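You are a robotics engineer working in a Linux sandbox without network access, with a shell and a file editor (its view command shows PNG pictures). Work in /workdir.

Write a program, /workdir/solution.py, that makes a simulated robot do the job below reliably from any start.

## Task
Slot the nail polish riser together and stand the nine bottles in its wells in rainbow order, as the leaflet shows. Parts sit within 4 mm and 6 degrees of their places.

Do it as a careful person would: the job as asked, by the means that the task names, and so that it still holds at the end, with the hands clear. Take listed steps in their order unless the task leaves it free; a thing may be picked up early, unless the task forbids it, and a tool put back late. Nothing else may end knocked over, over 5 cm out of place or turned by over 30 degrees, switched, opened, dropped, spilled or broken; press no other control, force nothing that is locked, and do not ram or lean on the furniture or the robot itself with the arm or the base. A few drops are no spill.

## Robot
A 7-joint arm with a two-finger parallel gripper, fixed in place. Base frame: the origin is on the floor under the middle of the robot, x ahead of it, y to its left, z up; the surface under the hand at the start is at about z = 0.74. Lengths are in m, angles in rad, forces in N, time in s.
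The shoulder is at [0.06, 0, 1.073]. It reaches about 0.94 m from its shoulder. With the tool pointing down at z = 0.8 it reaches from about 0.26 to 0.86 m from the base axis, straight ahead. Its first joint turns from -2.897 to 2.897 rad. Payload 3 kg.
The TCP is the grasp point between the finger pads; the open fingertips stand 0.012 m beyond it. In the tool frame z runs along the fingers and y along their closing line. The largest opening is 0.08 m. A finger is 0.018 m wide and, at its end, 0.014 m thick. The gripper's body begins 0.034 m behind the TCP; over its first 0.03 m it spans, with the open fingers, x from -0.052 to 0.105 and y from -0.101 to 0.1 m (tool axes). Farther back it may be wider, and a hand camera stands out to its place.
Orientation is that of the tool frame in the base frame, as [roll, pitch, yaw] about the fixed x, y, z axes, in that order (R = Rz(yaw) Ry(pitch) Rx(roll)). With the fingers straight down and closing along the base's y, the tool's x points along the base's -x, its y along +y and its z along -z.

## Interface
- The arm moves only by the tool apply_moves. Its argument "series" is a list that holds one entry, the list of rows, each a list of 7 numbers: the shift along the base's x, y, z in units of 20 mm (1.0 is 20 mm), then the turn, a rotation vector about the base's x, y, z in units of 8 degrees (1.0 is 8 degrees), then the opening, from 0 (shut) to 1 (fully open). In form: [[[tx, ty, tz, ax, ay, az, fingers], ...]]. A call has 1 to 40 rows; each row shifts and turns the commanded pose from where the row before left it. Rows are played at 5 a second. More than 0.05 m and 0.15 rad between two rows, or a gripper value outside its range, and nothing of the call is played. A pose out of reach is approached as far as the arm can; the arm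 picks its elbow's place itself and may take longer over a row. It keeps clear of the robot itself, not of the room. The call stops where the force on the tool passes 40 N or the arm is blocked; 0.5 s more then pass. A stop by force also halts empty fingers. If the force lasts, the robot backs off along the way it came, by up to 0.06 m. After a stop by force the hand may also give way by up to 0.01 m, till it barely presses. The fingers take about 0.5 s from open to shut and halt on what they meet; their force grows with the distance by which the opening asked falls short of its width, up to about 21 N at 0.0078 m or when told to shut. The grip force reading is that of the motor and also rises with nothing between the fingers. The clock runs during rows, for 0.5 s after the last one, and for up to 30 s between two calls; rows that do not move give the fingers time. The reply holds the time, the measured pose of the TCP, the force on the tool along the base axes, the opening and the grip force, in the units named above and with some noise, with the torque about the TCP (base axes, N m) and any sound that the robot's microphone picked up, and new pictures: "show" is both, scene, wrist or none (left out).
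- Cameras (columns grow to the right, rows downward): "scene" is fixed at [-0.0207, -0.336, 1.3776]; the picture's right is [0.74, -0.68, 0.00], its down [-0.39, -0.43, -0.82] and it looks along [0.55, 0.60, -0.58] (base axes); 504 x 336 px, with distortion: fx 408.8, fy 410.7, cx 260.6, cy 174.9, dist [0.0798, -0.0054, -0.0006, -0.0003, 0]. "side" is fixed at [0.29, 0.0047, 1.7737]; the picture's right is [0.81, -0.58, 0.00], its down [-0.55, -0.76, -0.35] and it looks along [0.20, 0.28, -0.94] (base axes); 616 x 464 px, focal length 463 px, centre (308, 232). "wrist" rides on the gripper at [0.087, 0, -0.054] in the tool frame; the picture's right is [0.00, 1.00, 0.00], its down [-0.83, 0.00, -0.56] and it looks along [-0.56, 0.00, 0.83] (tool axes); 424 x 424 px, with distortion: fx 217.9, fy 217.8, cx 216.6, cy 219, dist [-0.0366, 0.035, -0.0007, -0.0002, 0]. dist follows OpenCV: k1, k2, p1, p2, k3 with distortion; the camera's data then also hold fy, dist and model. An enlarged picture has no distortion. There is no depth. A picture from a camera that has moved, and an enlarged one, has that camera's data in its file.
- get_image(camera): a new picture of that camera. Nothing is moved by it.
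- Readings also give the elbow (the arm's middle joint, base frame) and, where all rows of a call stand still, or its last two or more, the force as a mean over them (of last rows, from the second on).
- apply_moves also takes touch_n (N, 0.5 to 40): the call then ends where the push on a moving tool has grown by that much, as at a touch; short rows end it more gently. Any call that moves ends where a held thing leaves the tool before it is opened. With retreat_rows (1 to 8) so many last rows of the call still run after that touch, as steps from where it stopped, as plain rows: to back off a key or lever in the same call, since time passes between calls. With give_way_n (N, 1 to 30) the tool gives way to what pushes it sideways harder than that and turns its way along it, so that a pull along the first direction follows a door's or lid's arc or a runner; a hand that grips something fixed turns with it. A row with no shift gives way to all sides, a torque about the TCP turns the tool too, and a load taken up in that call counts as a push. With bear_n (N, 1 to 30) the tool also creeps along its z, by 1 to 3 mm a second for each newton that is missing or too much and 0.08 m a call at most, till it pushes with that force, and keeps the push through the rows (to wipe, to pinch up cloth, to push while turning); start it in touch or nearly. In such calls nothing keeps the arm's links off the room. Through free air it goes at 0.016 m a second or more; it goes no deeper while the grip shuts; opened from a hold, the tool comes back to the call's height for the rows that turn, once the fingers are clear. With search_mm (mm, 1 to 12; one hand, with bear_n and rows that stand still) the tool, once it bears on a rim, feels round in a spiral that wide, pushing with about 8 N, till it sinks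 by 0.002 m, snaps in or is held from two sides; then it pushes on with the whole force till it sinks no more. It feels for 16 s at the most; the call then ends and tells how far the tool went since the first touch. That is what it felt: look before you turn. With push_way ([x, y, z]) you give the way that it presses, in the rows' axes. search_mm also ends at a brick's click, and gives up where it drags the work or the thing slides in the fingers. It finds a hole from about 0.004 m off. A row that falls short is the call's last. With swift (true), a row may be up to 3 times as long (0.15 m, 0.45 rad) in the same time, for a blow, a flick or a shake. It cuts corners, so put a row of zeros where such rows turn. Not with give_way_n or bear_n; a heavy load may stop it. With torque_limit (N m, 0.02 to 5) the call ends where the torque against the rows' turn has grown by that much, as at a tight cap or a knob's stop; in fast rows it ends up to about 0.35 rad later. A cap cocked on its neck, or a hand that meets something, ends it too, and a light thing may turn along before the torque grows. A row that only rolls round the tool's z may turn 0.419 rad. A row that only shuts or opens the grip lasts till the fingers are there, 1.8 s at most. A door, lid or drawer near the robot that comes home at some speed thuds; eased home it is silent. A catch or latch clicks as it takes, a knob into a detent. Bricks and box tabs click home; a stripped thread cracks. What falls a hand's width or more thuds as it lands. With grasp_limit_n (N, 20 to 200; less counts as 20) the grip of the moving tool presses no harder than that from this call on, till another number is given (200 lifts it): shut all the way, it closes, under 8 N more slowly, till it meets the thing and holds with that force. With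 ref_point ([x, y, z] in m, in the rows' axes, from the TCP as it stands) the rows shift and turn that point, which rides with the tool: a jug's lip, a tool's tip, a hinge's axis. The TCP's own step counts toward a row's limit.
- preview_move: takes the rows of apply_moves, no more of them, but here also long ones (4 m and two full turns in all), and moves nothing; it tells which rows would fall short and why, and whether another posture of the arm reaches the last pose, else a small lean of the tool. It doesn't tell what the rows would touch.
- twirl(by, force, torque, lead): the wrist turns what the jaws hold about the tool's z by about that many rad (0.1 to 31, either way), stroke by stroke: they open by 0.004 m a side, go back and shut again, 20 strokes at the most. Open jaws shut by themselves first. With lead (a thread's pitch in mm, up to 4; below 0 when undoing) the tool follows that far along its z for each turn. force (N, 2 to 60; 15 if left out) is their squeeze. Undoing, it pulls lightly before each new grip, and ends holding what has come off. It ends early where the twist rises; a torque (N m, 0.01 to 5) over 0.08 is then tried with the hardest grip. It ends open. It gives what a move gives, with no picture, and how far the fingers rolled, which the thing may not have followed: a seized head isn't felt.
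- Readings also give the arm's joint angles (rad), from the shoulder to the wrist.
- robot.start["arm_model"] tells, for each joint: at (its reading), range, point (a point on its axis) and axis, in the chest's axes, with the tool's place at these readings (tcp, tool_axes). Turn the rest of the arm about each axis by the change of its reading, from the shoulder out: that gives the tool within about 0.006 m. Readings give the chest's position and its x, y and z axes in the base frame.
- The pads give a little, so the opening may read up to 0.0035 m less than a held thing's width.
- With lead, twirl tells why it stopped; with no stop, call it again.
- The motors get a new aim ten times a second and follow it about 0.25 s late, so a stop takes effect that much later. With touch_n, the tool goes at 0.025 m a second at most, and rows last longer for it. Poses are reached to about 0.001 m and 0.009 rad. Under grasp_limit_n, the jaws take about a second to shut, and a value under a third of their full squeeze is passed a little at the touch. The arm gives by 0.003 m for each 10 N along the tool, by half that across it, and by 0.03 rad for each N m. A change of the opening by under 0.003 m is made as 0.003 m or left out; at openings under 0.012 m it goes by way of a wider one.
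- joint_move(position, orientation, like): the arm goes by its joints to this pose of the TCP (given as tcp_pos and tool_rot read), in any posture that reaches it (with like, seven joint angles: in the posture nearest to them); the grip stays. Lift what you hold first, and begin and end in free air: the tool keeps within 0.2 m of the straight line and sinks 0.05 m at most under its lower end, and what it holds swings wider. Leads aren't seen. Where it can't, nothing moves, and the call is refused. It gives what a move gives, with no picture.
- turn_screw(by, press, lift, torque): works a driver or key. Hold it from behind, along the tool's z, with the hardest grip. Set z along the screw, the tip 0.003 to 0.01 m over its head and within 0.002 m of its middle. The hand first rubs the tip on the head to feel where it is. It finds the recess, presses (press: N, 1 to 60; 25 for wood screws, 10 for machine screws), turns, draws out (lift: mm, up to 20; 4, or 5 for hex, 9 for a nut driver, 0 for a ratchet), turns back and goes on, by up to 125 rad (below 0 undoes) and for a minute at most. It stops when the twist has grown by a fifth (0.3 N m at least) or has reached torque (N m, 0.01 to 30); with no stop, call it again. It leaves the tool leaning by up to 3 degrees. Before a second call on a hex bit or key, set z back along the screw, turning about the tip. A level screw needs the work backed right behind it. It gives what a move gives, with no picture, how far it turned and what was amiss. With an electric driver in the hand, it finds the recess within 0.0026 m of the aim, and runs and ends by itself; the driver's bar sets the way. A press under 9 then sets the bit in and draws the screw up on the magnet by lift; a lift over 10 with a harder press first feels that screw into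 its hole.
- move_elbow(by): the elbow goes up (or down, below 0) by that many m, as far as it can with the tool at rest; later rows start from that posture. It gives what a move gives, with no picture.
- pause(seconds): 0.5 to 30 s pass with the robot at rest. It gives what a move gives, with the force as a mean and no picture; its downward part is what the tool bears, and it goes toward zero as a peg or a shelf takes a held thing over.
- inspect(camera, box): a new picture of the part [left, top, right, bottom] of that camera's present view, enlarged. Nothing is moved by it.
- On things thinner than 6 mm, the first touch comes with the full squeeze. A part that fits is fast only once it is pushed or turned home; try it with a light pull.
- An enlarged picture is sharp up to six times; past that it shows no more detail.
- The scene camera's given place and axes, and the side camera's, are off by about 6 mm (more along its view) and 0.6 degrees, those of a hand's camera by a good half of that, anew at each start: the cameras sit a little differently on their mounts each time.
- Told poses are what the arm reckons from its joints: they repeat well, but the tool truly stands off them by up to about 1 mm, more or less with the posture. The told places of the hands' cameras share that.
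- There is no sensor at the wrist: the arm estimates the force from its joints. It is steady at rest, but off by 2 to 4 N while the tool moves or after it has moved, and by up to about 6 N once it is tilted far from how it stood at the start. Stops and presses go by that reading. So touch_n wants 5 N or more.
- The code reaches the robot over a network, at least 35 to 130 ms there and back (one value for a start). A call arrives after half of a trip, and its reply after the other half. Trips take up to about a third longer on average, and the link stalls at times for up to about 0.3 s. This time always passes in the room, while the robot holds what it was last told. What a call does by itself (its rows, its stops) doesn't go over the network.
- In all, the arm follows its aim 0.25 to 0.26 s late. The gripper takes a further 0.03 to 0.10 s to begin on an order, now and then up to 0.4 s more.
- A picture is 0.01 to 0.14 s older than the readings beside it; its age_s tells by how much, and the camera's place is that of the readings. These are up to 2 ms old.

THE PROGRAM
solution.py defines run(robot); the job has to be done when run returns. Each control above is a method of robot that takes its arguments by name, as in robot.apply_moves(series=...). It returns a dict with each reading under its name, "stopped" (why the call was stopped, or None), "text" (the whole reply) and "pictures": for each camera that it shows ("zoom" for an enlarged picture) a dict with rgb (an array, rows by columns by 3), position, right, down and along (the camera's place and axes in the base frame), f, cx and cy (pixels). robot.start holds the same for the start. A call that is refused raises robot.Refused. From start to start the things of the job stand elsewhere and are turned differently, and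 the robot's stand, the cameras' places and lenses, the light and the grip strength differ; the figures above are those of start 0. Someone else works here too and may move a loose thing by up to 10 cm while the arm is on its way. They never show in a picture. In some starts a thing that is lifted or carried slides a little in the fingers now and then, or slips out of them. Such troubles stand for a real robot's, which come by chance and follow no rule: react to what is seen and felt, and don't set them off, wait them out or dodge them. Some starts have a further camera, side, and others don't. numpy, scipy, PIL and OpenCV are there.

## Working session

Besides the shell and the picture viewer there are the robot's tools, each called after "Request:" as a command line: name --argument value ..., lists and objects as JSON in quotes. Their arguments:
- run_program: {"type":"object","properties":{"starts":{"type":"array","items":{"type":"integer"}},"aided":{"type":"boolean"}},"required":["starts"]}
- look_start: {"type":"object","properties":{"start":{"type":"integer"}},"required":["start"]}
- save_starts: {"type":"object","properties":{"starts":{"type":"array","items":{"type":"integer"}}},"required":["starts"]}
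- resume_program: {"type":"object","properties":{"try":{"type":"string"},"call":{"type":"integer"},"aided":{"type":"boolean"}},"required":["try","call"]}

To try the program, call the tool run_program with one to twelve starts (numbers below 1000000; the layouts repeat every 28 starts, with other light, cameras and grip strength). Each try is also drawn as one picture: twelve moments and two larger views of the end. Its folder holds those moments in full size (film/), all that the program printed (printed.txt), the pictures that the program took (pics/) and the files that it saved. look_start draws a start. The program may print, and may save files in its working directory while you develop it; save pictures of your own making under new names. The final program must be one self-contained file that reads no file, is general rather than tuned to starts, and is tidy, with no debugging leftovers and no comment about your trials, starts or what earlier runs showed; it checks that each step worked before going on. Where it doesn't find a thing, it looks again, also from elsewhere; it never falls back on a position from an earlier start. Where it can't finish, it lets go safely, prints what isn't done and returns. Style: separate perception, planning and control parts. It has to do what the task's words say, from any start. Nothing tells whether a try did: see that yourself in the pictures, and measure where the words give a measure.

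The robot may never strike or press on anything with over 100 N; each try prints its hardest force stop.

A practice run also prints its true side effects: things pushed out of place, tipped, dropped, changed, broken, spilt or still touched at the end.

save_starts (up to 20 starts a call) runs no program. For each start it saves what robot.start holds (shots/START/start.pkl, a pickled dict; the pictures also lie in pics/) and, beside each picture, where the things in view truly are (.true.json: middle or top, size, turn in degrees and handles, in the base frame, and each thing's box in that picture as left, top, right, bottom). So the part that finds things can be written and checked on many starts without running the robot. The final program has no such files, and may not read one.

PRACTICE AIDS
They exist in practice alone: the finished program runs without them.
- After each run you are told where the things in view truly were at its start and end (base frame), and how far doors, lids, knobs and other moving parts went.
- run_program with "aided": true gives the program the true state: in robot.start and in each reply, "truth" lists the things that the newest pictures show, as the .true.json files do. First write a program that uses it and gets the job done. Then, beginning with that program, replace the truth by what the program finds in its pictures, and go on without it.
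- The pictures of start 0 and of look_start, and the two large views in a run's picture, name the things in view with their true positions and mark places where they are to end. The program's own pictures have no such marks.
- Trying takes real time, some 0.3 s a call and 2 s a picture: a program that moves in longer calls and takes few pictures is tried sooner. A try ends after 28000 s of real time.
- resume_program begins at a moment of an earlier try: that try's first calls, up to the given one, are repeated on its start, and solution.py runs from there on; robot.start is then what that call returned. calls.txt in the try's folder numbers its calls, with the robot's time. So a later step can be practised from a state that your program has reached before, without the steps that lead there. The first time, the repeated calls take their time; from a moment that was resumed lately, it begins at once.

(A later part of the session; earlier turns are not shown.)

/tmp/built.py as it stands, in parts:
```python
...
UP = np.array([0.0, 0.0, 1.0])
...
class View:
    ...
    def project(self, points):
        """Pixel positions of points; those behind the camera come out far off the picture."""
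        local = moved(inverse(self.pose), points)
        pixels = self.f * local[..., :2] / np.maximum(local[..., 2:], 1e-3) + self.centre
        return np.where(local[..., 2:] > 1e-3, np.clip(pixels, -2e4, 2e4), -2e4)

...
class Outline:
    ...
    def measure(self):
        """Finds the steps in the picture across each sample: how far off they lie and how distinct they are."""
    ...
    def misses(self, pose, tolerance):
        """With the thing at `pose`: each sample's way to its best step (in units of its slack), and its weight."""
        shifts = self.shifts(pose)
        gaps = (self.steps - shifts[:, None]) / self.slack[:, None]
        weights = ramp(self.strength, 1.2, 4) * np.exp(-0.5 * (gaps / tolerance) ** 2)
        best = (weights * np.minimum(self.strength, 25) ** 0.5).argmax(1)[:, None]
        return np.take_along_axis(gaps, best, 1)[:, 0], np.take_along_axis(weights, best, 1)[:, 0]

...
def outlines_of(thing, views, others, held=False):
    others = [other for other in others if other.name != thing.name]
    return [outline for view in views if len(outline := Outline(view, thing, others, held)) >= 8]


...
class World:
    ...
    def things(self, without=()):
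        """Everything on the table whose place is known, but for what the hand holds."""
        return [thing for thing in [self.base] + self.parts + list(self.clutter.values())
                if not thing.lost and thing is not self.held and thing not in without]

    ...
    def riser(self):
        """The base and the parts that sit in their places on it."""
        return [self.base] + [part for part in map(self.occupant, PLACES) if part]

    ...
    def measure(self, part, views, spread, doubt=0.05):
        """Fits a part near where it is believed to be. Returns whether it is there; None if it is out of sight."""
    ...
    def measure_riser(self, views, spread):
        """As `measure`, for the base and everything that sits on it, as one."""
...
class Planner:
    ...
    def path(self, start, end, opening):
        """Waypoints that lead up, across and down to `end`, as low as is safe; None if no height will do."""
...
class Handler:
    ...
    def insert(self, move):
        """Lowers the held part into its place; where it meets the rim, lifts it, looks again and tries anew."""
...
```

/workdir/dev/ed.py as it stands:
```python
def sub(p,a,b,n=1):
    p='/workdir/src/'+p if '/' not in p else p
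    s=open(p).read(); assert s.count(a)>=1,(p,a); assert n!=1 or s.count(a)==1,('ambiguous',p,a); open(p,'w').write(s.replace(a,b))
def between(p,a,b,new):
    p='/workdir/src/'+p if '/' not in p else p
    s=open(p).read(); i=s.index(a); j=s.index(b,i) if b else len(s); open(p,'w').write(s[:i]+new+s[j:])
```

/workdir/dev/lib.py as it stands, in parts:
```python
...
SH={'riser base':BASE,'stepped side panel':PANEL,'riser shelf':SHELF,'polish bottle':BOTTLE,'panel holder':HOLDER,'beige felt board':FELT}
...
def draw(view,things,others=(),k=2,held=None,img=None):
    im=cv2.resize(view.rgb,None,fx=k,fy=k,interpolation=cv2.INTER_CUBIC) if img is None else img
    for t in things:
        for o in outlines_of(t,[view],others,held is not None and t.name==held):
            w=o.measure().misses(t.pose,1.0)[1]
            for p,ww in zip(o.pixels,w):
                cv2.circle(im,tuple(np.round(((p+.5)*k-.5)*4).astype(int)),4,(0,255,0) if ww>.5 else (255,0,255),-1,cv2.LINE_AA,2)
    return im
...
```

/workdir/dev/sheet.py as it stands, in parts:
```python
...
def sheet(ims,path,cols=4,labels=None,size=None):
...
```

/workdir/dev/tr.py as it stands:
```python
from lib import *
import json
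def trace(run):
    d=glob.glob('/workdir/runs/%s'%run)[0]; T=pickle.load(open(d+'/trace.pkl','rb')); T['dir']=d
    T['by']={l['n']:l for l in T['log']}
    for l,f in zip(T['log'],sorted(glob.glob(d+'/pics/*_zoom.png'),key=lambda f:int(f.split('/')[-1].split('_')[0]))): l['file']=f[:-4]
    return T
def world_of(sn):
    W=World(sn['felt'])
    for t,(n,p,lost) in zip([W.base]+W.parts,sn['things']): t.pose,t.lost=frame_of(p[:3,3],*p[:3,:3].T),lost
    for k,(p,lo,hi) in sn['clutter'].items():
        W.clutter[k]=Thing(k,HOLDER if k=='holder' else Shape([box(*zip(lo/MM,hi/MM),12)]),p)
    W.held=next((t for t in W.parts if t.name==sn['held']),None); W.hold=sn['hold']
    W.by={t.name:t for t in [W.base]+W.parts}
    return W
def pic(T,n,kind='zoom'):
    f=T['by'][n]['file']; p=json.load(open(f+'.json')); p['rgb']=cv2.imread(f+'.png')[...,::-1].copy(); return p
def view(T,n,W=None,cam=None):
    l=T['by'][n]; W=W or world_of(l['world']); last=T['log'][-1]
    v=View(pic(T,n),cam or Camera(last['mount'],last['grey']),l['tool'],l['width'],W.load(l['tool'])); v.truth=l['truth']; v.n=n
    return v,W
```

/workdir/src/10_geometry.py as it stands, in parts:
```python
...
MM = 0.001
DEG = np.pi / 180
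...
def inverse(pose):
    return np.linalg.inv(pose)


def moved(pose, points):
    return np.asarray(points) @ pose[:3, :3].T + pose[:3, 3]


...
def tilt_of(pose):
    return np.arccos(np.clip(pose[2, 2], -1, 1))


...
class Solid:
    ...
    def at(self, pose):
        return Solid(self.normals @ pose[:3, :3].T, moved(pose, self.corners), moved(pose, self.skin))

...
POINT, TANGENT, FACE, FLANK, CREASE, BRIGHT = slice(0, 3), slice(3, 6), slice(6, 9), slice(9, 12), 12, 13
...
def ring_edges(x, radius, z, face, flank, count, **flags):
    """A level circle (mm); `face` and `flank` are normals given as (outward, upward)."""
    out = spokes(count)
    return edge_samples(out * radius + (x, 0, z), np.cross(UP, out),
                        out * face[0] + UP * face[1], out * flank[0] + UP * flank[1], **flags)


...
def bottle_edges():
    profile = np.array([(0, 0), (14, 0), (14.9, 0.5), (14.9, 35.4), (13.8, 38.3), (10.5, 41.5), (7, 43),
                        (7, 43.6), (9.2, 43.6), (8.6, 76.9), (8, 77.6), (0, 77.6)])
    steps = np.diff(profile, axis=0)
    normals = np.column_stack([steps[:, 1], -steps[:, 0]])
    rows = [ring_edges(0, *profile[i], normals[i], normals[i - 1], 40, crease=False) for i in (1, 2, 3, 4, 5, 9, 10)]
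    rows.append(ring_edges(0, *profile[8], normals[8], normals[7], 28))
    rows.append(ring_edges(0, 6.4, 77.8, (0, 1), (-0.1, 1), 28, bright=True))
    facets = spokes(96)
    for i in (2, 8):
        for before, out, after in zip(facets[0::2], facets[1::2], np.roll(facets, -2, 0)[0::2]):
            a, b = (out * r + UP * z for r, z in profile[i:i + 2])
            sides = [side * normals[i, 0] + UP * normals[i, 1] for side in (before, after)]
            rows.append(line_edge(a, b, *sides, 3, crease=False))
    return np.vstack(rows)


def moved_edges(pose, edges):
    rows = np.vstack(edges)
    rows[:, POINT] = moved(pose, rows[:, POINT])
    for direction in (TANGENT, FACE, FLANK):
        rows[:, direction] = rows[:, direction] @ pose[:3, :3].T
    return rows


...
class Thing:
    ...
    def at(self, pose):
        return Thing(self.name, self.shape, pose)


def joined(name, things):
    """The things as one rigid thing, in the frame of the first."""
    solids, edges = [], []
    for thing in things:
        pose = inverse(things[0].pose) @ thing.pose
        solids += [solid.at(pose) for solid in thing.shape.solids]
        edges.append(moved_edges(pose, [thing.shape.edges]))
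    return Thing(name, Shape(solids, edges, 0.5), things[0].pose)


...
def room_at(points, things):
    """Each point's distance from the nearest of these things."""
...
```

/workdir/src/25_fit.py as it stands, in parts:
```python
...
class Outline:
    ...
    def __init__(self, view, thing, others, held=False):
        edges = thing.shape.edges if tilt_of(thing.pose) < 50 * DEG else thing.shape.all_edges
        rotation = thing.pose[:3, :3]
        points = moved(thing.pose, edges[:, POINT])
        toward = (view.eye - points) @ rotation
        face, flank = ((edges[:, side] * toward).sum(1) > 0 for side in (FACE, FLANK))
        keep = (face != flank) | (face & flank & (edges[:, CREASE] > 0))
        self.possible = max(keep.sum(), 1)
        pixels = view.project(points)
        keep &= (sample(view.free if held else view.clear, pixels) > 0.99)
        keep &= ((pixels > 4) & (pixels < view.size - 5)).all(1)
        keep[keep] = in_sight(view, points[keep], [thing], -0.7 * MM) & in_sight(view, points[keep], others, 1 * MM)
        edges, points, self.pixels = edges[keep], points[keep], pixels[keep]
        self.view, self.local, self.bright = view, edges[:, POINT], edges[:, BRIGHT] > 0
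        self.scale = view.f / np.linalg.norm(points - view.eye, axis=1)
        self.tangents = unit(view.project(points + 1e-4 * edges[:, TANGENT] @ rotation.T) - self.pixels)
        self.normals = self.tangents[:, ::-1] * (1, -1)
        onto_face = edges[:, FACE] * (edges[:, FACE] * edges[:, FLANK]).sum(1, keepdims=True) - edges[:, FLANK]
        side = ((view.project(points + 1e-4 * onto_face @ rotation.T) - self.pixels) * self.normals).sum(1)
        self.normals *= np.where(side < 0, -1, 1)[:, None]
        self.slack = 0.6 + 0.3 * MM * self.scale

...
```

```bash
cd /workdir && for s in 1 14 24 8; do echo == $s; grep -B4 -A5 "SETBACK" runs/018_start$s/trace.txt | grep -v "PRESS" | cut -c1-170 | head -24; done
```

```text
== 1
 115   245   hold True m 0.88 n 83 [ 0.4 -0.  -0.3 -0.1 -1.   0. ] err [-1.5 -0.7  0.4] tilt 1.1/1
 117   246   hold True m 0.89 n 82 [ 0.2  0.  -0.1 -0.  -0.1  0. ] err [-1.6  0.2  0.2] tilt 0.6/1
 119   250 SETBACK the hand fell short
 119   250 PICK red -> red cost 0.1 at [ 0.462 -0.003  0.779] tilt 0 pick [-0.  0. -0.] put [-2.  0. -0.] open 34 real 969s
 121   254   measure red True m 0.89 n 137 [-0.6 -0.3 -0.3  0.   0.   0. ] err [-1.5 -0.  -0.1] tilt 0.0/0
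 123   259   measure red True m 0.78 n 137 [ 0.5  0.3 -0.6  0.   0.   0. ] err [-1.   0.3 -0.7] tilt 0.0/0
 125   262 PUT red -> red
 127   266   hold True m 0.83 n 104 [ 0.1 -0.2  0.2  0.  -0.4  0. ] err [-0.8  0.  -0.7] tilt 0.7/1
--
 151   303 PICK blue -> blue cost 0.3 at [ 0.616 -0.042  0.787] tilt 0 pick [-4. -0. -0.] put [-77.  -0.  -0.] open 34 real 1154s
 153   308   measure blue True m 0.92 n 139 [-0.3 -0.2 -0.2  0.   0.   0. ] err [-1.  -0.6 -0.1] tilt 0.0/0
 155   313   measure blue True m 0.81 n 139 [-0.2  0.  -0.7  0.   0.   0. ] err [-1.2 -0.5 -0.8] tilt 0.0/0
 157   316    stop: stopped in row 3: the held thing left the tool; the commanded pose is now the measured one w 0.0 F [-0.3, 0.0, -0.6]
 157   316 SETBACK stopped in row 3: the held thing left the tool; the commanded pose is now the measured one
 162   327   riser True m 0.80 n 1201 [-0.2  0.4  0.   0.4 -0.   0.2] err [-1.2  0.1 -0.8] tilt 0.3/0
 162   327 find -> missing []
 162   327 PICK blue -> blue cost 0.6 at [ 0.616 -0.043  0.786] tilt 0 pick [-4.  0. -0.] put [-76.  -0.  -0.] open 34 real 1220s
 164   337   measure blue True m 0.93 n 138 [-0.   0.   0.1  0.   0.   0. ] err [-0.8 -0.5 -0.7] tilt 0.0/0
 166   342   measure blue True m 0.81 n 139 [-0.2  0.2 -0.2  0.   0.   0. ] err [-1.  -0.3 -1. ] tilt 0.0/0
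== 14
 180   359   riser True m 0.72 n 655 [ 0.5 -0.5  0.3 -0.1  0.1  0.3] err [ 0.8  1.  -0.7] tilt 0.3/0
 180   359   measure blue True m 0.92 n 111 [ 0.3 -0.4  0.2  0.3 -0.1 -0. ] err [-0.4  1.8 -1.4] tilt 0.4/0
 180   359 PICK teal -> teal cost 1.9 at [0.405 0.052 0.781] tilt 9 pick [181. -13.   0.] put [ 64. -22.   0.] open 34 real 1384s
 182   366   measure teal True m 0.71 n 137 [-0.5  5.9 -3.9 -3.6  0.1 -0. ] err [ 2.7  0.5 -0.9] tilt 5.3/0
 182   366 SETBACK teal lies a little differently
 182   366 PICK teal -> teal cost 1.7 at [0.414 0.053 0.778] tilt 5 pick [182.  -5.   0.] put [ 64. -10.   0.] open 34 real 1400s
 184   368   measure teal True m 0.87 n 137 [ 0.  -5.6 -0.5 -4.  -0.1  0.1] err [-0.1  0.6 -1.8] tilt 1.3/0
 186   373   measure teal True m 0.85 n 135 [0.  0.  0.6 0.  0.  0. ] err [-0.   0.6 -1.1] tilt 0.0/0
 188   376 PUT teal -> teal
 190   381   hold True m 0.88 n 107 [ 1.3 -0.3 -0.4  0.2 -1.5 -0. ] err [-0.1  0.7 -1.6] tilt 1.6/2
== 24
  60   146   riser True m 0.78 n 89 [ 0.7  1.2 -0.6 -0.5 -0.1  0.6] err [-0.5  1.   0.1] tilt 2.4/3
  60   146   measure panel 1 True m 0.68 n 34 [ 0.1  0.   0.   0.  -0.1 -0. ] err [ 0.4  1.3 -1.9] tilt 1.7/3
  62   149   hold True m 0.94 n 130 [-0.1  0.1  0.1  0.2  0.  -0. ] err [-0.6 -0.2  0.6] tilt 2.5/3
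  62   149   riser False m 0.46 n 35 [ 0.  0.  0. -0. -0.  0.] err [-0.5  1.  -0.9] tilt 2.4/1
  62   149 SETBACK the riser is no longer where it was
  63   154 PUT shelf 3 -> None
  65   157   hold True m 0.96 n 146 [-0.  -0.1  6.1 -0.1  0.1 -0. ] err [-0.8  0.3  1.1] tilt 2.5/2
  67   161   hold True m 0.95 n 147 [-0.1 -0.   0.2 -0.1 -0.   0. ] err [-0.9  0.8  0.2] tilt 2.1/2
  71   167   measure shelf 3 True m 0.94 n 201 [-0.2  0.4 -0.5 -0.7 -0.1  0.1] err [-0.8 -0.4  0.5] tilt 2.6/4
  75   175 find -> missing []
--
 157   330   measure yellow True m 0.95 n 137 [-0.3 -0.2 -0.   0.   0.   0. ] err [-0.1 -0.6  1. ] tilt 0.0/0
 159   335   measure yellow True m 0.83 n 137 [0.1 0.7 0.2 0.  0.  0. ] err [0.  0.1 1.2] tilt 0.0/0
 161   338 PUT yellow -> yellow
 162   339    stop: stopped in row 4: the held thing left the tool; the commanded pose is now the measured one w 0.0 F [0.1, 0.1, -1.1]
 162   339 SETBACK stopped in row 4: the held thing left the tool; the commanded pose is now the measured one
 167   349   riser True m 0.73 n 1414 [ 0.5 -0.2 -0.3 -0.2 -0.   0.1] err [ 0.1 -0.   1.1] tilt 2.6/3
 167   349 find -> missing []
 167   349 PICK purple -> None cost 1.3 at [ 0.429 -0.088  0.781] tilt 1 pick [-12.   0.   0.] put [-90.   0.   0.] open 34 real 1313s
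 169   378   measure purple True m 0.86 n 137 [-1.   0.2 -0.   0.   0.   0. ] err [-1.5 -0.5  1.8] tilt 0.0/0
 171   382   measure purple True m 0.76 n 137 [ 0.6  0.2 -0.4  0.   0.   0. ] err [-0.9 -0.4  1.4] tilt 0.0/0
--
 286   555   hold True m 0.83 n 41 [ 0.2 -0.  -0.2  0.  -0.2 -0. ] err [-1.3  5.2  2.6] tilt 3.1/4
 286   555   riser True m 0.78 n 347 [ 0.2  0.   0.1  0.  -0.   0. ] err [-1.   0.8  1.9] tilt 2.8/3
== 8
```

```bash
cd /workdir && cat /tmp/t13.py; cat /tmp/t24.py; cat /tmp/t25.py
```

```text
import sys; sys.path.insert(0,'/workdir/dev')
from lib import *
import json
def layout(s):
    seen=[]
    for d in glob.glob('shots/*'):
        if int(d.split('/')[1])%28!=s: continue
        for f in glob.glob(d+'/pics/*.true.json'):
            for t in json.load(open(f))['things']:
                if not any(t['name']==u['name'] and np.linalg.norm(np.subtract(t['centre'],u['centre']))<.01 for u in seen): seen.append(t)
    return seen
def make(s):
    T=truth_things(layout(s)); st=pickle.load(open(f'shots/{s}/start.pkl','rb'))
    P=[t for t in T if t.shape is PANEL]
    if s in LOGS or len(P)<2: 
        if s in LOGS: return full_world(s)[1:]
        return None,None
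    ps=[t.pose for t in P]; H=holder_under(ps); felt=H@pose_of((-.385,.083,-.008))
    W=World(felt); W.clutter['holder']=Thing('holder',HOLDER,H); W.clutter['cloth']=Thing('cloth',Shape([box((-700,-455),(-150,70),(0,70),12)]),felt)
    b=[t for t in T if t.shape is BASE][0]; W.base.pose=aligned(BASE,b.pose,flat_pose(0,0,0,yaw_of(b.pose[:3,3])-np.pi/2)); W.base.lost=False
    rng=np.random.default_rng(s)
    for sh in (PANEL,SHELF,BOTTLE):
        c=[t for t in T if t.shape is sh]; rng.shuffle(c)
        for p,t in zip([p for p in W.parts if p.shape is sh],c):
            p.pose,p.lost=t.pose,False
            if sh is BOTTLE and t.t['tilt']>80: p.pose=pose_of(t.t['centre'])@flat_pose(0,0,0,t.t['yaw']*DEG)@pose_of(turn=(np.pi/2,0,0))@pose_of((0,0,-.039))
    return W,Reach(st)
if __name__=='__main__':
  for s in map(int,sys.argv[1:]):
    W,reach=make(s)
    if W is None: print(s,'no data'); continue
    pl=Planner(reach,W); out=[]; t0=time.time()
    for k in range(24):
        if not pl.open_places(): break
        m=pl.next_move()
        if m is None: out.append('STUCK '+str([p.name for p in pl.open_places()])); break
        m.part.pose=m.put.part; q=Rotation.from_matrix(m.grip.pose[:3,:3]); a=np.arctan2(m.grip.pose[0,2]+m.grip.pose[1,2],-m.grip.pose[2,2])/DEG
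        if m.cost>2 or not m.place: out.append('%s%s %.1f(p%.0f x%.0f o%.0f %.1f/%.1f)'%('' if m.place else 'PARK ',m.part.name,m.cost,a,m.grip.pose[0,3]/MM,(m.pick.opening-m.grip.width)/MM,m.pick.cost,m.put.cost))
    print(s,'%.0fs'%(time.time()-t0),[p.name for p in W.missing()] or '',' '.join(out),flush=True)
import sys; sys.path.insert(0,'/workdir/dev')
from tr import *
import re
# collect near views of bottles with truth; common-mode offset from the riser as seen in the same picture
C=[]
for s in (0,1,3,4,5,6,8,13,14,18,24):
    T=trace('018_start%d'%s); L=T['log']; seen=set()
    for i,l in enumerate(L[:-3]):
        h=l['world']['held']
        if l['who']=='carry' and h in COLOURS and h not in seen and L[i+1]['who']=='insert' and L[i-1]['who']=='pick':
            seen.add(h); anchor=l['world']['hold']
            for k in (i,i+1):
                v,W=view(T,L[k]['n'],world_of(L[k+1]['world'])); W.hold=anchor
                v.clear=v.free
                tb=min([t for t in v.truth if t['name']=='polish bottle'],key=lambda t:np.linalg.norm(W.load(v.tool).middle-t['centre']))
                off=[]
                for sh in W.riser()[3:6]:
                    t=min([t for t in v.truth if t['name']=='riser shelf'],key=lambda t:np.linalg.norm(sh.middle-t['centre'])); off.append(sh.middle-t['centre'])
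                C.append(dict(s=s,n=L[k]['n'],k=k-i,name=h,anchor=anchor,true=np.array(tb['centre'])+np.mean(off,0),world=L[k+1]['world']))
pickle.dump(C,open('/tmp/near.pkl','wb')); print(len(C))
import sys; sys.path.insert(0,'/workdir/dev')
from tr import *
C=pickle.load(open('/tmp/near.pkl','rb')); TT={}; rows=[]; data=[]; bid=0
for c in C:
    T=TT.get(c['s']) or TT.setdefault(c['s'],trace('018_start%d'%c['s']))
    v,W=view(T,c['n'],world_of(c['world'])); W.hold=c['anchor']; b=W.load(v.tool); R=v.tool[:3,:3]
    mid=lambda P:moved(P,(0,0,0.039))
    e0=R.T@(mid(b.pose)-c['true'])/MM
    if np.abs(e0).max()>3.5: continue
    r=fit(b,[v],W.things(),(1.5,0.4,1,0.5,1.5,0.5),v.tool,held=True)
    if r.count<60: continue
    pitch=np.arccos(-(R[:,2]@b.pose[:3,2]))/DEG
    rows.append((c['k'],pitch,*e0,*(R.T@(mid(r.pose)-c['true'])/MM),*(R.T@turn_of(r.pose[:3,:3]@b.pose[:3,:3].T)/DEG)[:2],r.match))
    P=shifted(b.pose,c['true']-mid(b.pose)); ray=unit(mid(P)-v.eye); d=mid(r.pose)-mid(P); b.pose=shifted(P,d-ray*(ray@d))
    for o in outlines_of(b,[v],W.things(),True):
        g,w=o.measure().misses(b.pose,1.5); g=g*o.slack
        L=o.local; rad=unit(L*(1,1,0)); pr=lambda d:((o.view.project(moved(b.pose,L+d*1e-4))-o.pixels)*o.normals).sum(1)/0.1
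        u1=unit(np.cross(ray,R[:,1])); u2=np.cross(ray,u1)
        for row in zip(g,w,np.hypot(L[:,0],L[:,1])/MM,L[:,2]/MM,pr(rad),pr(UP),pr(u1@b.pose[:3,:3]),pr(u2@b.pose[:3,:3])): data.append((bid,*row))
    bid+=1
A=np.array(rows)
for k in (0,1):
  for lo,hi in ((0,5),(5,30),(30,90)):
    m=(A[:,0]==k)&(A[:,1]>=lo)&(A[:,1]<hi)
    if m.any(): print(k,lo,m.sum(),'anchor',A[m,2:5].mean(0),A[m,2:5].std(0),'fit',A[m,5:8].mean(0),A[m,5:8].std(0),'rot',A[m,8:10].mean(0),A[m,8:10].std(0),'m',A[m,10].mean().round(2),A[m,10].min().round(2))
b,g,w,r,z,jr,jz,jx,jy=np.array(data).T
cols=[];names=[];used=np.zeros(len(b),bool)
for R_,Z in sorted(set(zip(r.round(2),z.round(2)))):
    k=(abs(r-R_)<.01)&(abs(z-Z)<.01)
    if k.sum()>450 or Z>77 or 34<Z<44.1 or Z<1: used|=k; cols+=[k*jr,k*jz]; names+=[('r',R_,Z,int(w[k].sum())),('z',)]
for nm,k in (('body',~used&(z<40)),('cap lo',~used&(z>40)&(z<61)),('cap hi',~used&(z>=61))): cols.append(k*jr); names.append((nm,int(w[k].sum())))
A=np.column_stack(cols+[(b==i)*j for i in range(bid) for j in (jx,jy)])
H=(A.T*w)@A+np.eye(A.shape[1])*4.0; x=np.linalg.solve(H,(A.T*w)@g)
print(' '.join('%s %.2f;'%(' '.join(map(str,n_)),v) for n_,v in zip(names,x)))
```

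```bash
cd /workdir && cat > /tmp/t30.py <<'E'
import sys; sys.path.insert(0,'/workdir/dev')
from tr import *
for d in sorted(glob.glob('runs/01[58]_start*')):
    try: T=trace(d.split('/')[1])
    except Exception as e: continue
    st=T['start'].get('truth') or []
    known=[(t['name'],np.array(t['centre'])) for t in st]
    first={}
    out=[]
    lastheld=-99
    for l in T['log']:
        if l['world']['held']: lastheld=l['n']
        for t in l['truth'] or []:
            if t['name'] not in SH: continue
            c=np.array(t['centre'])
            if not any(n==t['name'] and np.linalg.norm(c-p)<0.012 for n,p in known):
                known.append((t['name'],c))
                if not l['world']['held'] and l['n']-lastheld>4 : out.append((l['n'],t['name'].split()[-1],c.round(3).tolist()))
    print(d[5:],len(st),out[:8])
E
python /tmp/t30.py
```

```text
015_start0 16 [(2, 'holder', [0.577, -0.145, 0.756])]
015_start1 16 [(6, 'holder', [0.627, -0.195, 0.756])]
015_start2 16 [(4, 'board', [0.66, 0.29, 0.744])]
015_start3 16 [(2, 'holder', [0.627, -0.145, 0.756])]
015_start5 16 [(2, 'holder', [0.577, -0.145, 0.756])]
015_start6 16 [(2, 'holder', [0.577, -0.095, 0.756]), (333, 'bottle', [0.381, -0.044, 0.755])]
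015_start7 16 [(6, 'holder', [0.577, -0.145, 0.756])]
015_start9 16 [(2, 'holder', [0.581, 0.306, 0.756])]
018_start0 16 [(2, 'holder', [0.577, -0.145, 0.756])]
018_start1 16 [(6, 'holder', [0.627, -0.195, 0.756])]
018_start10 15 [(4, 'board', [0.66, 0.14, 0.744]), (6, 'holder', [0.577, -0.245, 0.756])]
018_start13 16 [(6, 'holder', [0.581, 0.305, 0.756])]
018_start14 15 [(4, 'board', [0.66, 0.29, 0.744]), (6, 'holder', [0.577, -0.095, 0.756])]
018_start18 16 [(4, 'board', [0.672, -0.262, 0.744])]
018_start24 16 [(4, 'board', [0.66, 0.14, 0.744]), (165, 'bottle', [0.395, -0.059, 0.755])]
018_start3 16 [(2, 'holder', [0.627, -0.145, 0.756])]
018_start4 16 [(6, 'holder', [0.577, -0.095, 0.756])]
018_start5 16 [(2, 'holder', [0.577, -0.145, 0.756])]
018_start6 16 [(2, 'holder', [0.577, -0.095, 0.756])]
018_start8 16 [(4, 'board', [0.71, 0.24, 0.744])]
```

```bash
cd /workdir && cat > /tmp/t31.py <<'E'
import sys; sys.path.insert(0,'/workdir/dev')
from tr import *
ims=[];labs=[]
for run,n in (('018_start0',278),('018_start0',280),('018_start18',267),('018_start18',269)):
    T=trace(run); keys=[l['n'] for l in T['log']]; n=min(x for x in keys if x>=n)
    v,W=view(T,n); print(W.measure_riser([v],(4,4,1,1,1,2)))
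    mem=W.riser(); out=[]
    for m in mem:
        o=outlines_of(m,[v],W.things())
        if o: out.append('%s %d %.2f'%(m.name,len(o[0]),o[0].measure().misses(m.pose,1.0)[1].mean()))
    print(out)
    im=draw(v,mem,W.things(),k=4); c=(v.project(W.base.middle+UP*.04)*4).astype(int); c=np.clip(c,400,424*4-400)
    ims.append(im[c[1]-400:c[1]+400,c[0]-400:c[0]+400].copy()); labs.append('%s:%d'%(run,n))
sheet(ims,'/tmp/v/s.png',2,labs)
E
python /tmp/t31.py
```

```text
True
['base 48 0.69', 'panel 1 16 0.60', 'panel 2 37 0.70', 'shelf 1 189 0.78', 'shelf 3 94 0.59', 'shelf 2 28 0.76', 'yellow 9 0.95', 'green 10 0.75', 'blue 104 0.71']
True
['base 61 0.71', 'panel 1 42 0.65', 'panel 2 25 0.50', 'shelf 1 185 0.73', 'shelf 3 124 0.37', 'shelf 2 98 0.74', 'red 54 0.85', 'orange 50 0.85', 'yellow 49 0.77', 'green 112 0.73', 'blue 109 0.68']
True
['base 46 0.65', 'panel 2 35 0.35', 'panel 1 10 0.46', 'shelf 3 166 0.83', 'shelf 1 65 0.84', 'shelf 2 47 0.74', 'red 43 0.75', 'orange 42 0.78', 'green 110 0.81', 'teal 111 0.82', 'blue 11 0.80', 'purple 113 0.78']
True
['base 42 0.77', 'panel 1 22 0.49', 'shelf 3 137 0.92', 'shelf 1 65 0.80', 'teal 8 0.88', 'blue 28 0.91', 'purple 9 0.36']
```

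View /tmp/v/s.png

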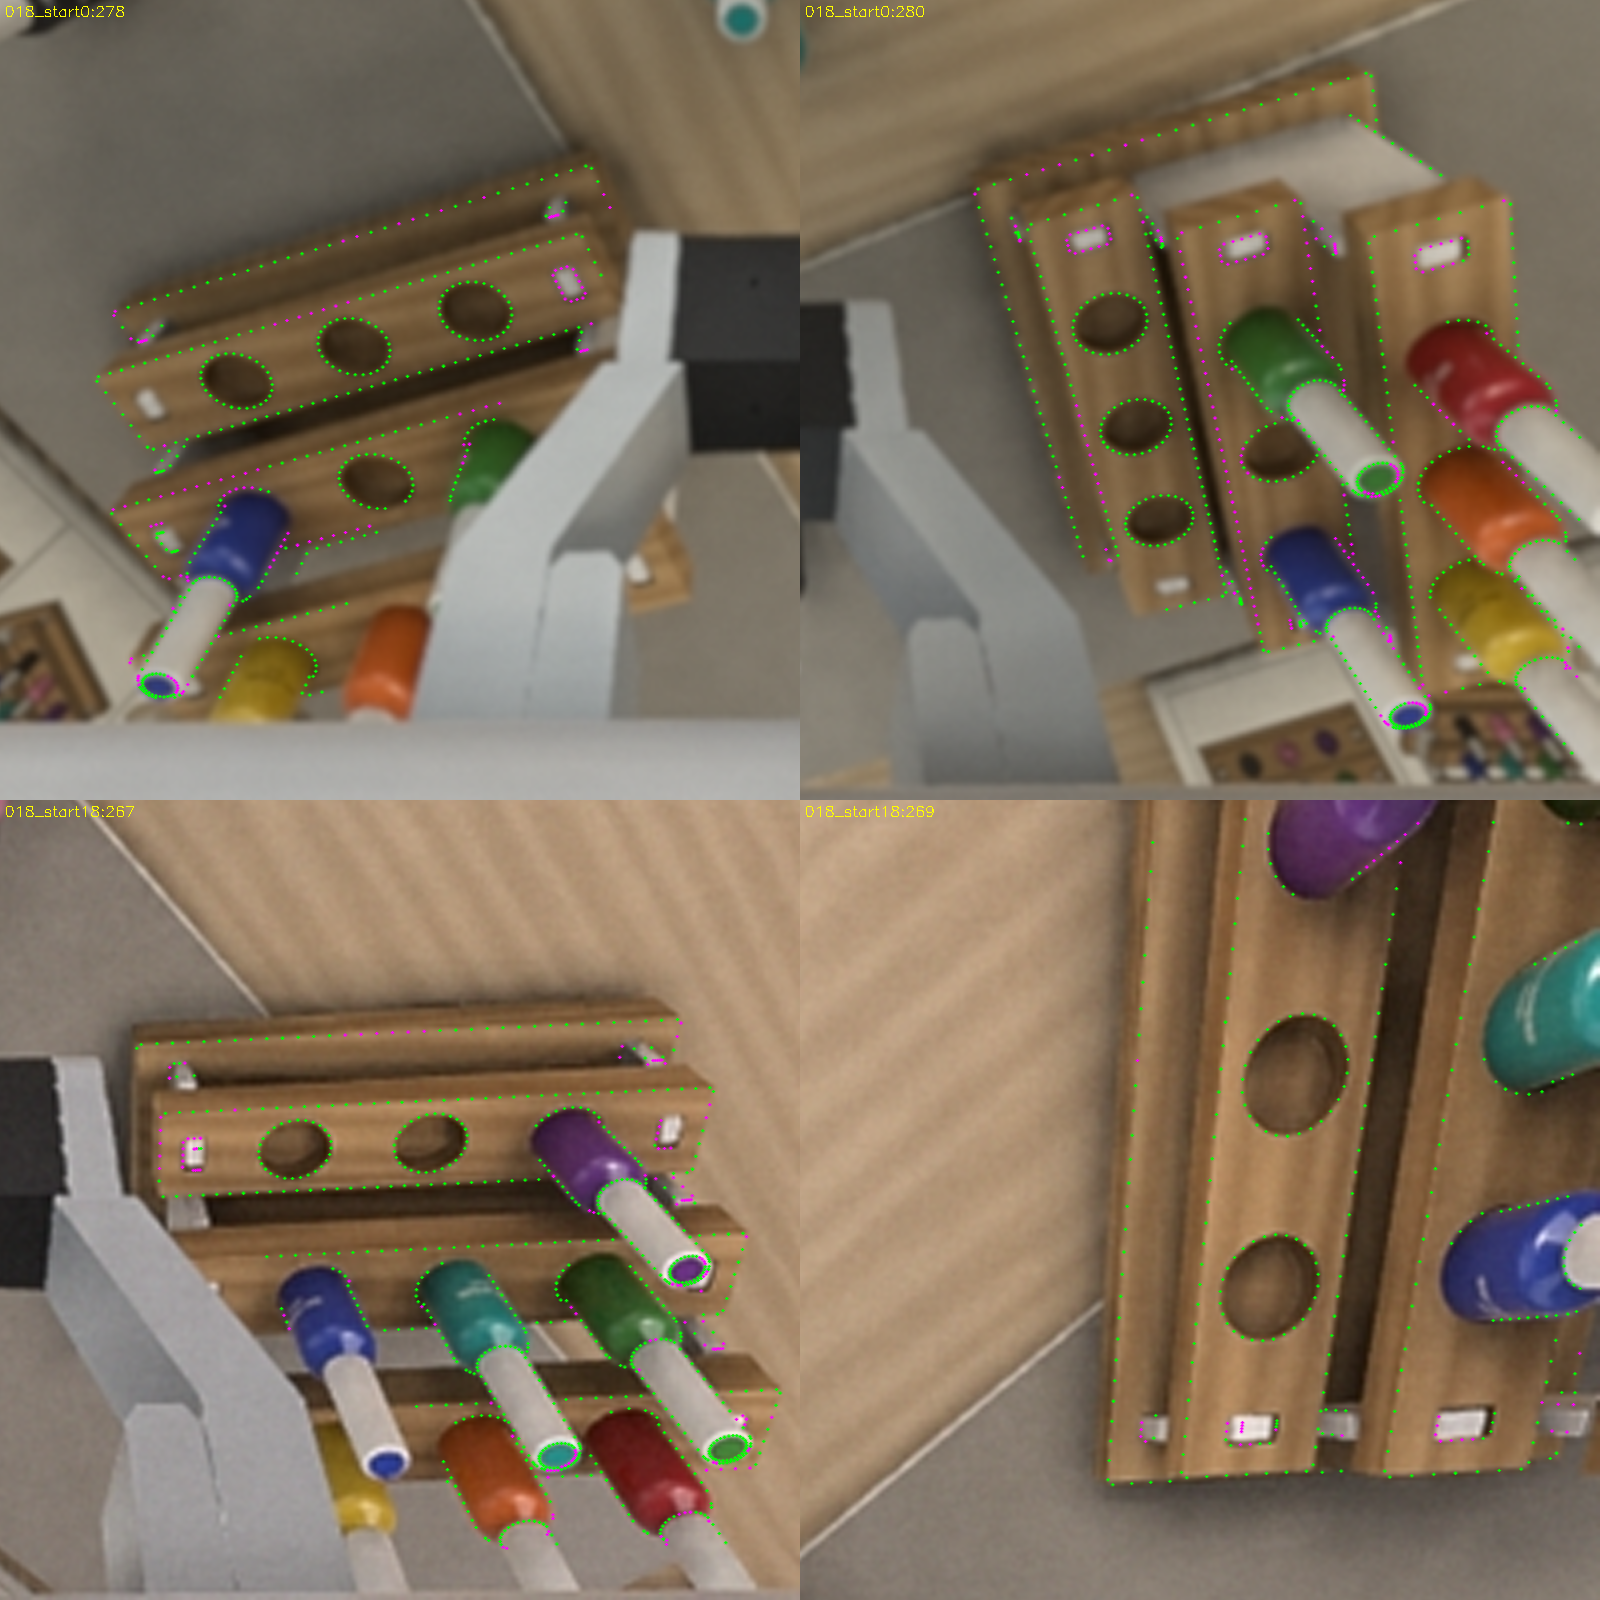

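```bash
cd /workdir && cp -r src /tmp/src_018 && PYTHONPATH=dev python - <<'E'
from ed import *
# --- bottle model
sub('10_geometry.py','''    profile = np.array([(0, 0), (14, 0), (14.9, 0.5), (14.9, 35.4), (13.8, 38.3), (10.5, 41.5), (7, 43),
                        (7, 43.6), (9.2, 43.6), (8.6, 76.9), (8, 77.6), (0, 77.6)])''','''    profile = np.array([(0, 0), (14, 0), (15, 0.8), (14.9, 35.4), (13.8, 38.3), (10.5, 41.5), (7, 43),
                        (7, 43.9), (9.2, 43.9), (8.6, 77.2), (0, 77.6)])''')
sub('10_geometry.py','for i in (1, 2, 3, 4, 5, 9, 10)]','for i in (1, 2, 3, 4, 5, 9)]')
sub('10_geometry.py','ring_edges(0, 6.4, 77.8,','ring_edges(0, 6.7, 77.9,')
# --- filled holes
sub('10_geometry.py','''def joined(name, things):
    """The things as one rigid thing, in the frame of the first."""
    solids, edges = [], []
    for thing in things:
        pose = inverse(things[0].pose) @ thing.pose
        solids += [solid.at(pose) for solid in thing.shape.solids]
        edges.append(moved_edges(pose, [thing.shape.edges]))
''','''def open_edges(thing, others):
    """The thing's edges, but for the rims of holes that other things fill."""
    edges = thing.shape.edges if tilt_of(thing.pose) < 50 * DEG else thing.shape.all_edges
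    near = [other for other in others if other is not thing and
            np.linalg.norm(other.middle - thing.middle) < other.shape.radius + thing.shape.radius]
    keep = edges[:, BRIGHT] == 0
    keep[~keep] = room_at(moved(thing.pose, edges[~keep, POINT]), near) > 3 * MM
    return edges[keep]


def joined(name, things):
    """The things as one rigid thing, in the frame of the first."""
    solids, edges = [], []
    for thing in things:
        pose = inverse(things[0].pose) @ thing.pose
        solids += [solid.at(pose) for solid in thing.shape.solids]
        edges.append(moved_edges(pose, [open_edges(thing, things)]))
''')
sub('25_fit.py','''        edges = thing.shape.edges if tilt_of(thing.pose) < 50 * DEG else thing.shape.all_edges
        rotation = thing.pose[:3, :3]
''','''        edges, rotation = open_edges(thing, others), thing.pose[:3, :3]
''')
E
python /tmp/t25.py; python /tmp/t31.py
```

```text
0 0 28 anchor [ 0.13  0.33 -0.65] [0.59 0.54 0.55] fit [ 0.32  0.15 -0.58] [0.49 0.48 0.64] rot [ 0.06 -0.24] [0.18 0.18] m 0.89 0.84
0 5 42 anchor [ 0.01  0.39 -0.42] [0.77 0.44 0.49] fit [ 0.33  0.15 -0.55] [0.49 0.38 0.42] rot [ 0.03 -0.45] [0.19 0.45] m 0.85 0.75
0 30 5 anchor [ 0.26  0.04 -0.19] [0.46 0.16 0.79] fit [ 0.12 -0.17  0.25] [0.25 0.38 0.44] rot [0.08 0.06] [0.13 0.6 ] m 0.9 0.82
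1 0 20 anchor [ 0.15  0.15 -0.55] [0.76 0.45 0.63] fit [ 0.51  0.08 -0.71] [0.51 0.37 0.59] rot [-0.01 -0.24] [0.15 0.14] m 0.9 0.84
1 5 42 anchor [ 0.05  0.23 -0.2 ] [0.75 0.42 0.44] fit [ 0.55  0.1  -0.52] [0.53 0.41 0.48] rot [-0.03 -0.42] [0.18 0.47] m 0.85 0.68
1 30 5 anchor [ 0.1   0.08 -0.32] [0.6  0.17 0.72] fit [-0.12 -0.1   0.01] [0.41 0.24 0.45] rot [ 0.09 -0.27] [0.15 0.47] m 0.89 0.84
r 6.7 77.9 3969 0.18; z 0.22; r 8.6 77.2 1901 -1.31; z 0.85; r 9.2 43.9 2333 0.07; z 0.11; r 10.5 41.5 10 -0.40; z -0.01; r 13.8 38.3 813 -0.02; z 0.11; r 14.0 0.0 68 -0.42; z -0.02; r 14.9 35.4 705 0.09; z -0.15; r 15.0 0.8 2928 0.14; z 0.28; body 3555 0.07; cap lo 291 0.02; cap hi 0 0.00;
True
['base 48 0.68', 'panel 1 16 0.58', 'panel 2 37 0.69', 'shelf 1 173 0.85', 'shelf 3 75 0.60', 'shelf 2 16 0.71', 'yellow 9 0.94', 'green 10 0.73', 'blue 107 0.72']
True
['base 61 0.71', 'panel 1 42 0.67', 'panel 2 25 0.50', 'shelf 1 169 0.80', 'shelf 3 90 0.39', 'shelf 2 57 0.82', 'red 54 0.84', 'orange 50 0.84', 'yellow 49 0.77', 'green 112 0.70', 'blue 109 0.66']
True
['base 39 0.73', 'panel 2 35 0.36', 'panel 1 10 0.45', 'shelf 3 140 0.90', 'shelf 1 45 0.88', 'shelf 2 33 0.78', 'red 43 0.79', 'orange 42 0.80', 'green 110 0.80', 'teal 111 0.80', 'blue 11 0.79', 'purple 113 0.76']
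True
['base 38 0.83', 'panel 1 23 0.50', 'shelf 3 123 0.95', 'shelf 1 42 0.93', 'teal 8 0.86', 'blue 28 0.92', 'purple 9 0.48']/tmp/t25.py:12: RuntimeWarning: invalid value encountered in arccos
  pitch=np.arccos(-(R[:,2]@b.pose[:3,2]))/DEG
```

```bash
cd /workdir && PYTHONPATH=dev python - <<'E'
from ed import *
sub('10_geometry.py','''for i in (1, 2, 3, 4, 5, 9)]
    rows.append(ring_edges(0, *profile[8], normals[8], normals[7], 28))
''','''for i in (1, 2, 3, 4, 5)]
    rows.append(ring_edges(0, *profile[8], normals[8], normals[7], 28))
    rows.append(ring_edges(0, *profile[9], normals[9], normals[8], 40, crease=False, bright=True))
''')
E
python /tmp/t25.py 2>/dev/null; cat /tmp/t6.py
```

```text
0 0 28 anchor [ 0.13  0.33 -0.65] [0.59 0.54 0.55] fit [ 0.49  0.16 -0.8 ] [0.5  0.47 0.6 ] rot [ 0.06 -0.36] [0.17 0.17] m 0.81 0.74
0 5 42 anchor [ 0.01  0.39 -0.42] [0.77 0.44 0.49] fit [ 0.38  0.16 -0.59] [0.53 0.38 0.39] rot [ 0.03 -0.44] [0.19 0.34] m 0.78 0.68
0 30 5 anchor [ 0.26  0.04 -0.19] [0.46 0.16 0.79] fit [ 0.16 -0.16  0.17] [0.27 0.38 0.53] rot [ 0.09 -0.11] [0.13 0.64] m 0.82 0.72
1 0 20 anchor [ 0.15  0.15 -0.55] [0.76 0.45 0.63] fit [ 0.72  0.09 -0.96] [0.46 0.37 0.53] rot [-0.03 -0.4 ] [0.15 0.14] m 0.83 0.76
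1 5 42 anchor [ 0.05  0.23 -0.2 ] [0.75 0.42 0.44] fit [ 0.63  0.1  -0.6 ] [0.54 0.41 0.36] rot [-0.02 -0.43] [0.18 0.35] m 0.8 0.68
1 30 5 anchor [ 0.1   0.08 -0.32] [0.6  0.17 0.72] fit [-0.1  -0.1  -0.03] [0.38 0.24 0.48] rot [ 0.08 -0.31] [0.16 0.55] m 0.86 0.74
r 6.7 77.9 4020 0.18; z 0.19; r 8.6 77.2 454 -0.34; z 0.77; r 9.2 43.9 2328 0.05; z 0.04; r 10.5 41.5 10 -0.46; z -0.07; r 13.8 38.3 809 -0.03; z 0.11; r 14.0 0.0 68 -0.28; z -0.07; r 14.9 35.4 705 0.09; z -0.16; r 15.0 0.8 2921 0.14; z 0.24; body 3556 0.07; cap lo 285 0.02; cap hi 0 0.00;
import sys; sys.path.insert(0,'/workdir/dev')
from lib import *
W={}
for s in (LOGS if len(sys.argv)<2 else map(int,sys.argv[1:])):
    D=load(s); V=D['views']; T=D['things']; t0=time.time()
    def err(shape,pose):
        c=moved(pose,shape.middle); t=min((t for t in T if t.shape is shape),key=lambda t:np.linalg.norm(t.middle-c))
        return t,(c-np.array(t.t['centre']))/MM
    felt,sc=find_felt(V[:3]); D['cam'].grey=felt_grey(V[:3],felt)
    cands=[p for v in V[:3] for p in find_parts(BASE,[v],felt,[],1)]
    base=Thing('base',BASE,cands[0]); D['cam'].mount=calibrate(base,V[:8],[])
    base.pose=fit(base,V[3:8],[],(5,5,4,2,2,2)).pose
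    f=fit(Thing('felt',FELT,felt),V[:3],[base],(8,8,0,0,0,1.2)); felt=f.pose
    known=[base]; print(s,'felt %.2f %.2f'%(sc,f.match),err(FELT,felt)[1],'bases',len(cands),err(BASE,base.pose)[1],'%.0fs'%(time.time()-t0))
    c=find_cloth(V[:3],felt)
    for shape,n,nm in ((SHELF,3,'shelf'),(PANEL,2,'panel')):
        ps=find_parts(shape,V[:3],felt,known,n)
        known+=[Thing(f'{nm}{i}',shape,p) for i,p in enumerate(ps)]
        if len(ps)!=n: print('  ',nm,len(ps),*[err(shape,p)[1].round(1) for p in ps if any(t.shape is shape for t in T)],'%.0fs'%(time.time()-t0))
    known+=[c,Thing('holder',HOLDER,holder_under(ps))]; o=[]
    for col in COLOURS:
        p=find_bottle(col,V[:3]+V[8:10],felt,known)
        if p is None: o.append(col+' MISSING'); continue
        known.append(Thing(col,BOTTLE,p)); t,e=err(BOTTLE,p); o.append('%s %.1f %.1f t%.0f/%.0f'%(col[:3],np.hypot(*e[:2]),e[2],tilt_of(p)/DEG,t.t['tilt']))
    print('  ',' | '.join(o),'%.0fs'%(time.time()-t0))
    W[s]=dict(cam=(D['cam'].mount,D['cam'].grey),felt=felt,things=[(t.name,t.pose) for t in known if t.name!='cloth'],cloth=None if c is None else (c.shape.corners.min(0),c.shape.corners.max(0)))
pickle.dump(W,open('/tmp/worlds.pkl','wb'))
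print([w['cloth'] for w in W.values()][:3])
```

```bash
cd /workdir && PYTHONPATH=dev python - <<'E'
from ed import *
sub('10_geometry.py','''for i in (1, 2, 3, 4, 5)]
    rows.append(ring_edges(0, *profile[8], normals[8], normals[7], 28))
    rows.append(ring_edges(0, *profile[9], normals[9], normals[8], 40, crease=False, bright=True))
''','''for i in (1, 2, 3, 4, 5, 9)]
    rows.append(ring_edges(0, *profile[8], normals[8], normals[7], 28))
''')
sub('10_geometry.py','(8.6, 77.2), (0, 77.6)','(8.5, 77.3), (0, 77.6)')
E
cp /tmp/worlds.pkl /tmp/worlds_old.pkl; time python /tmp/t6.py 2>&1 | cut -c1-230
```

```text
0 felt 0.73 0.69 [-2.52 -2.32  0.  ] bases 3 [-0.43 -0.26 -1.09] 8s
   red 1.0 1.0 t0/0 | ora 1.4 0.9 t0/0 | yel 0.8 1.0 t0/0 | gre 1.6 1.3 t0/0 | tea 0.6 0.9 t0/0 | blu 0.7 0.8 t0/0 | pur 0.7 1.0 t0/0 | pin 0.2 0.9 t0/0 | bla 1.8 1.7 t1/0 17s
14 felt 0.59 0.70 [-2.24 -2.47  0.  ] bases 3 [-0.3   0.29 -1.51] 7s
   red 0.1 -0.3 t0/0 | ora 0.5 -0.3 t0/0 | yel 0.4 -0.6 t0/0 | gre 0.2 -0.3 t0/0 | tea 0.3 -0.8 t9/9 | blu 0.4 -0.7 t41/41 | pur 0.6 -0.4 t1/0 | pin 0.9 -0.1 t0/0 | bla 0.5 0.0 t0/0 18s
17 felt 0.71 0.78 [-2.79  0.88  0.  ] bases 3 [-0.51  0.2  -0.24] 8s
   red 1.0 1.0 t0/0 | ora 1.0 0.9 t0/0 | yel 0.9 0.5 t0/0 | gre 0.8 1.4 t0/0 | tea 1.0 0.5 t0/0 | blu 1.0 0.9 t0/0 | pur 1.2 0.2 t1/0 | pin 0.7 0.4 t90/90 | bla 0.9 1.6 t1/0 23s
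18 felt 0.68 0.72 [0.38 2.82 0.  ] bases 3 [-0.13 -0.54  0.16] 8s
   red 0.4 0.6 t0/0 | ora 1.1 0.3 t0/0 | yel 1.0 0.6 t0/0 | gre 0.9 0.8 t0/0 | tea 0.3 0.4 t0/0 | blu 0.8 0.5 t0/0 | pur 0.5 0.3 t0/0 | pin 0.9 0.5 t0/0 | bla 0.2 0.8 t1/0 16s
13 felt 0.81 0.74 [-0.54 -1.82  0.  ] bases 3 [ 0.01  0.25 -1.68] 8s
   red 0.4 -1.2 t0/0 | ora 0.9 -0.8 t1/0 | yel 1.1 -1.2 t0/0 | gre 0.7 -1.3 t0/0 | tea 1.0 -1.4 t0/0 | blu 0.8 -1.3 t0/0 | pur 0.3 -1.3 t0/0 | pin 0.5 -1.6 t0/0 | bla 0.4 -1.3 t0/0 18s
21 felt 0.77 0.70 [-0.97  1.73  0.  ] bases 3 [ 0.41 -0.12  0.2 ] 8s
   red 0.4 1.5 t1/0 | ora 0.4 1.0 t0/0 | yel 0.5 1.3 t0/0 | gre 0.7 1.0 t1/0 | tea 0.3 1.5 t1/0 | blu 0.6 1.4 t0/0 | pur 0.3 1.6 t0/0 | pin 0.5 0.9 t0/0 | bla 0.7 1.7 t0/0 18s
22 felt 0.68 0.62 [-1.8   2.48  0.  ] bases 2 [ 0.04 -0.27 -0.37] 8s
   red 1.3 1.1 t0/0 | ora 0.8 1.1 t0/0 | yel 0.8 -0.4 t0/0 | gre 0.9 1.3 t1/0 | tea 0.7 0.7 t1/0 | blu 0.6 0.9 t0/0 | pur 1.1 -0.6 t88/90 | pin 0.6 0.9 t0/0 | bla 1.2 1.5 t0/0 19s
24 felt 0.70 0.75 [-1.54 -0.8   0.  ] bases 3 [-0.46  0.28  0.45] 10s
   red 0.4 0.8 t1/0 | ora 0.3 0.7 t0/0 | yel 0.4 0.6 t0/0 | gre 0.4 0.8 t0/0 | tea 0.3 1.2 t1/0 | blu 0.9 0.7 t1/0 | pur 0.4 0.6 t0/0 | pin 0.5 0.6 t0/0 | bla 0.1 1.7 t1/0 18s
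27 felt 0.71 0.83 [ 0.02 -2.47  0.  ] bases 3 [-0.02 -0.54 -0.11] 8s
   red 0.3 0.8 t0/0 | ora 0.6 0.6 t0/0 | yel 1.0 0.8 t0/0 | gre 0.9 0.5 t0/0 | tea 0.8 0.6 t0/0 | blu 1.1 0.6 t0/0 | pur 0.7 0.7 t0/0 | pin 1.1 0.9 t0/0 | bla 0.8 1.3 t0/0 17s
4 felt 0.64 0.57 [0.56 5.   0.  ] bases 3 [ 0.24  0.05 -1.69] 8s
   red 0.6 0.1 t1/0 | ora 0.1 -0.7 t0/0 | yel 0.7 -1.2 t89/90 | gre 0.0 -0.6 t1/0 | tea 0.4 -0.3 t0/0 | blu 0.0 -0.5 t0/0 | pur 0.5 -0.3 t0/0 | pin 0.3 -0.6 t0/0 | bla 0.2 0.3 t1/0 18s
7 felt 0.60 0.69 [-1.92 -1.36  0.  ] bases 3 [-0.45  0.5  -0.65] 8s
   red 0.4 0.8 t0/0 | ora 0.5 0.4 t0/0 | yel 0.6 0.3 t0/0 | gre 0.2 1.1 t0/0 | tea 0.6 0.8 t1/0 | blu 0.4 0.8 t0/0 | pur 0.9 1.0 t0/0 | pin 0.5 0.9 t0/0 | bla 0.7 1.1 t1/0 17s
70 felt 0.57 0.70 [-1.53 -2.61  0.  ] bases 3 [-0.57 -0.67 -0.62] 7s
   red 1.3 0.3 t0/0 | ora 1.7 0.4 t0/0 | yel 1.1 0.6 t0/0 | gre 1.4 0.4 t0/0 | tea 0.9 0.4 t9/9 | blu 1.1 0.7 t41/41 | pur 1.4 0.6 t1/0 | pin 1.2 1.1 t0/0 | bla 1.7 0.7 t0/0 17s
[(array([-0.66, -0.15,  0.  ]), array([-0.45,  0.07,  0.07])), (array([-0.66, -0.15,  0.  ]), array([-0.46,  0.07,  0.07])), (array([-0.63, -0.12,  0.  ]), array([-0.46,  0.07,  0.07]))]
real	3m39.190s
user	3m23.856s
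sys	0m1.501s
```

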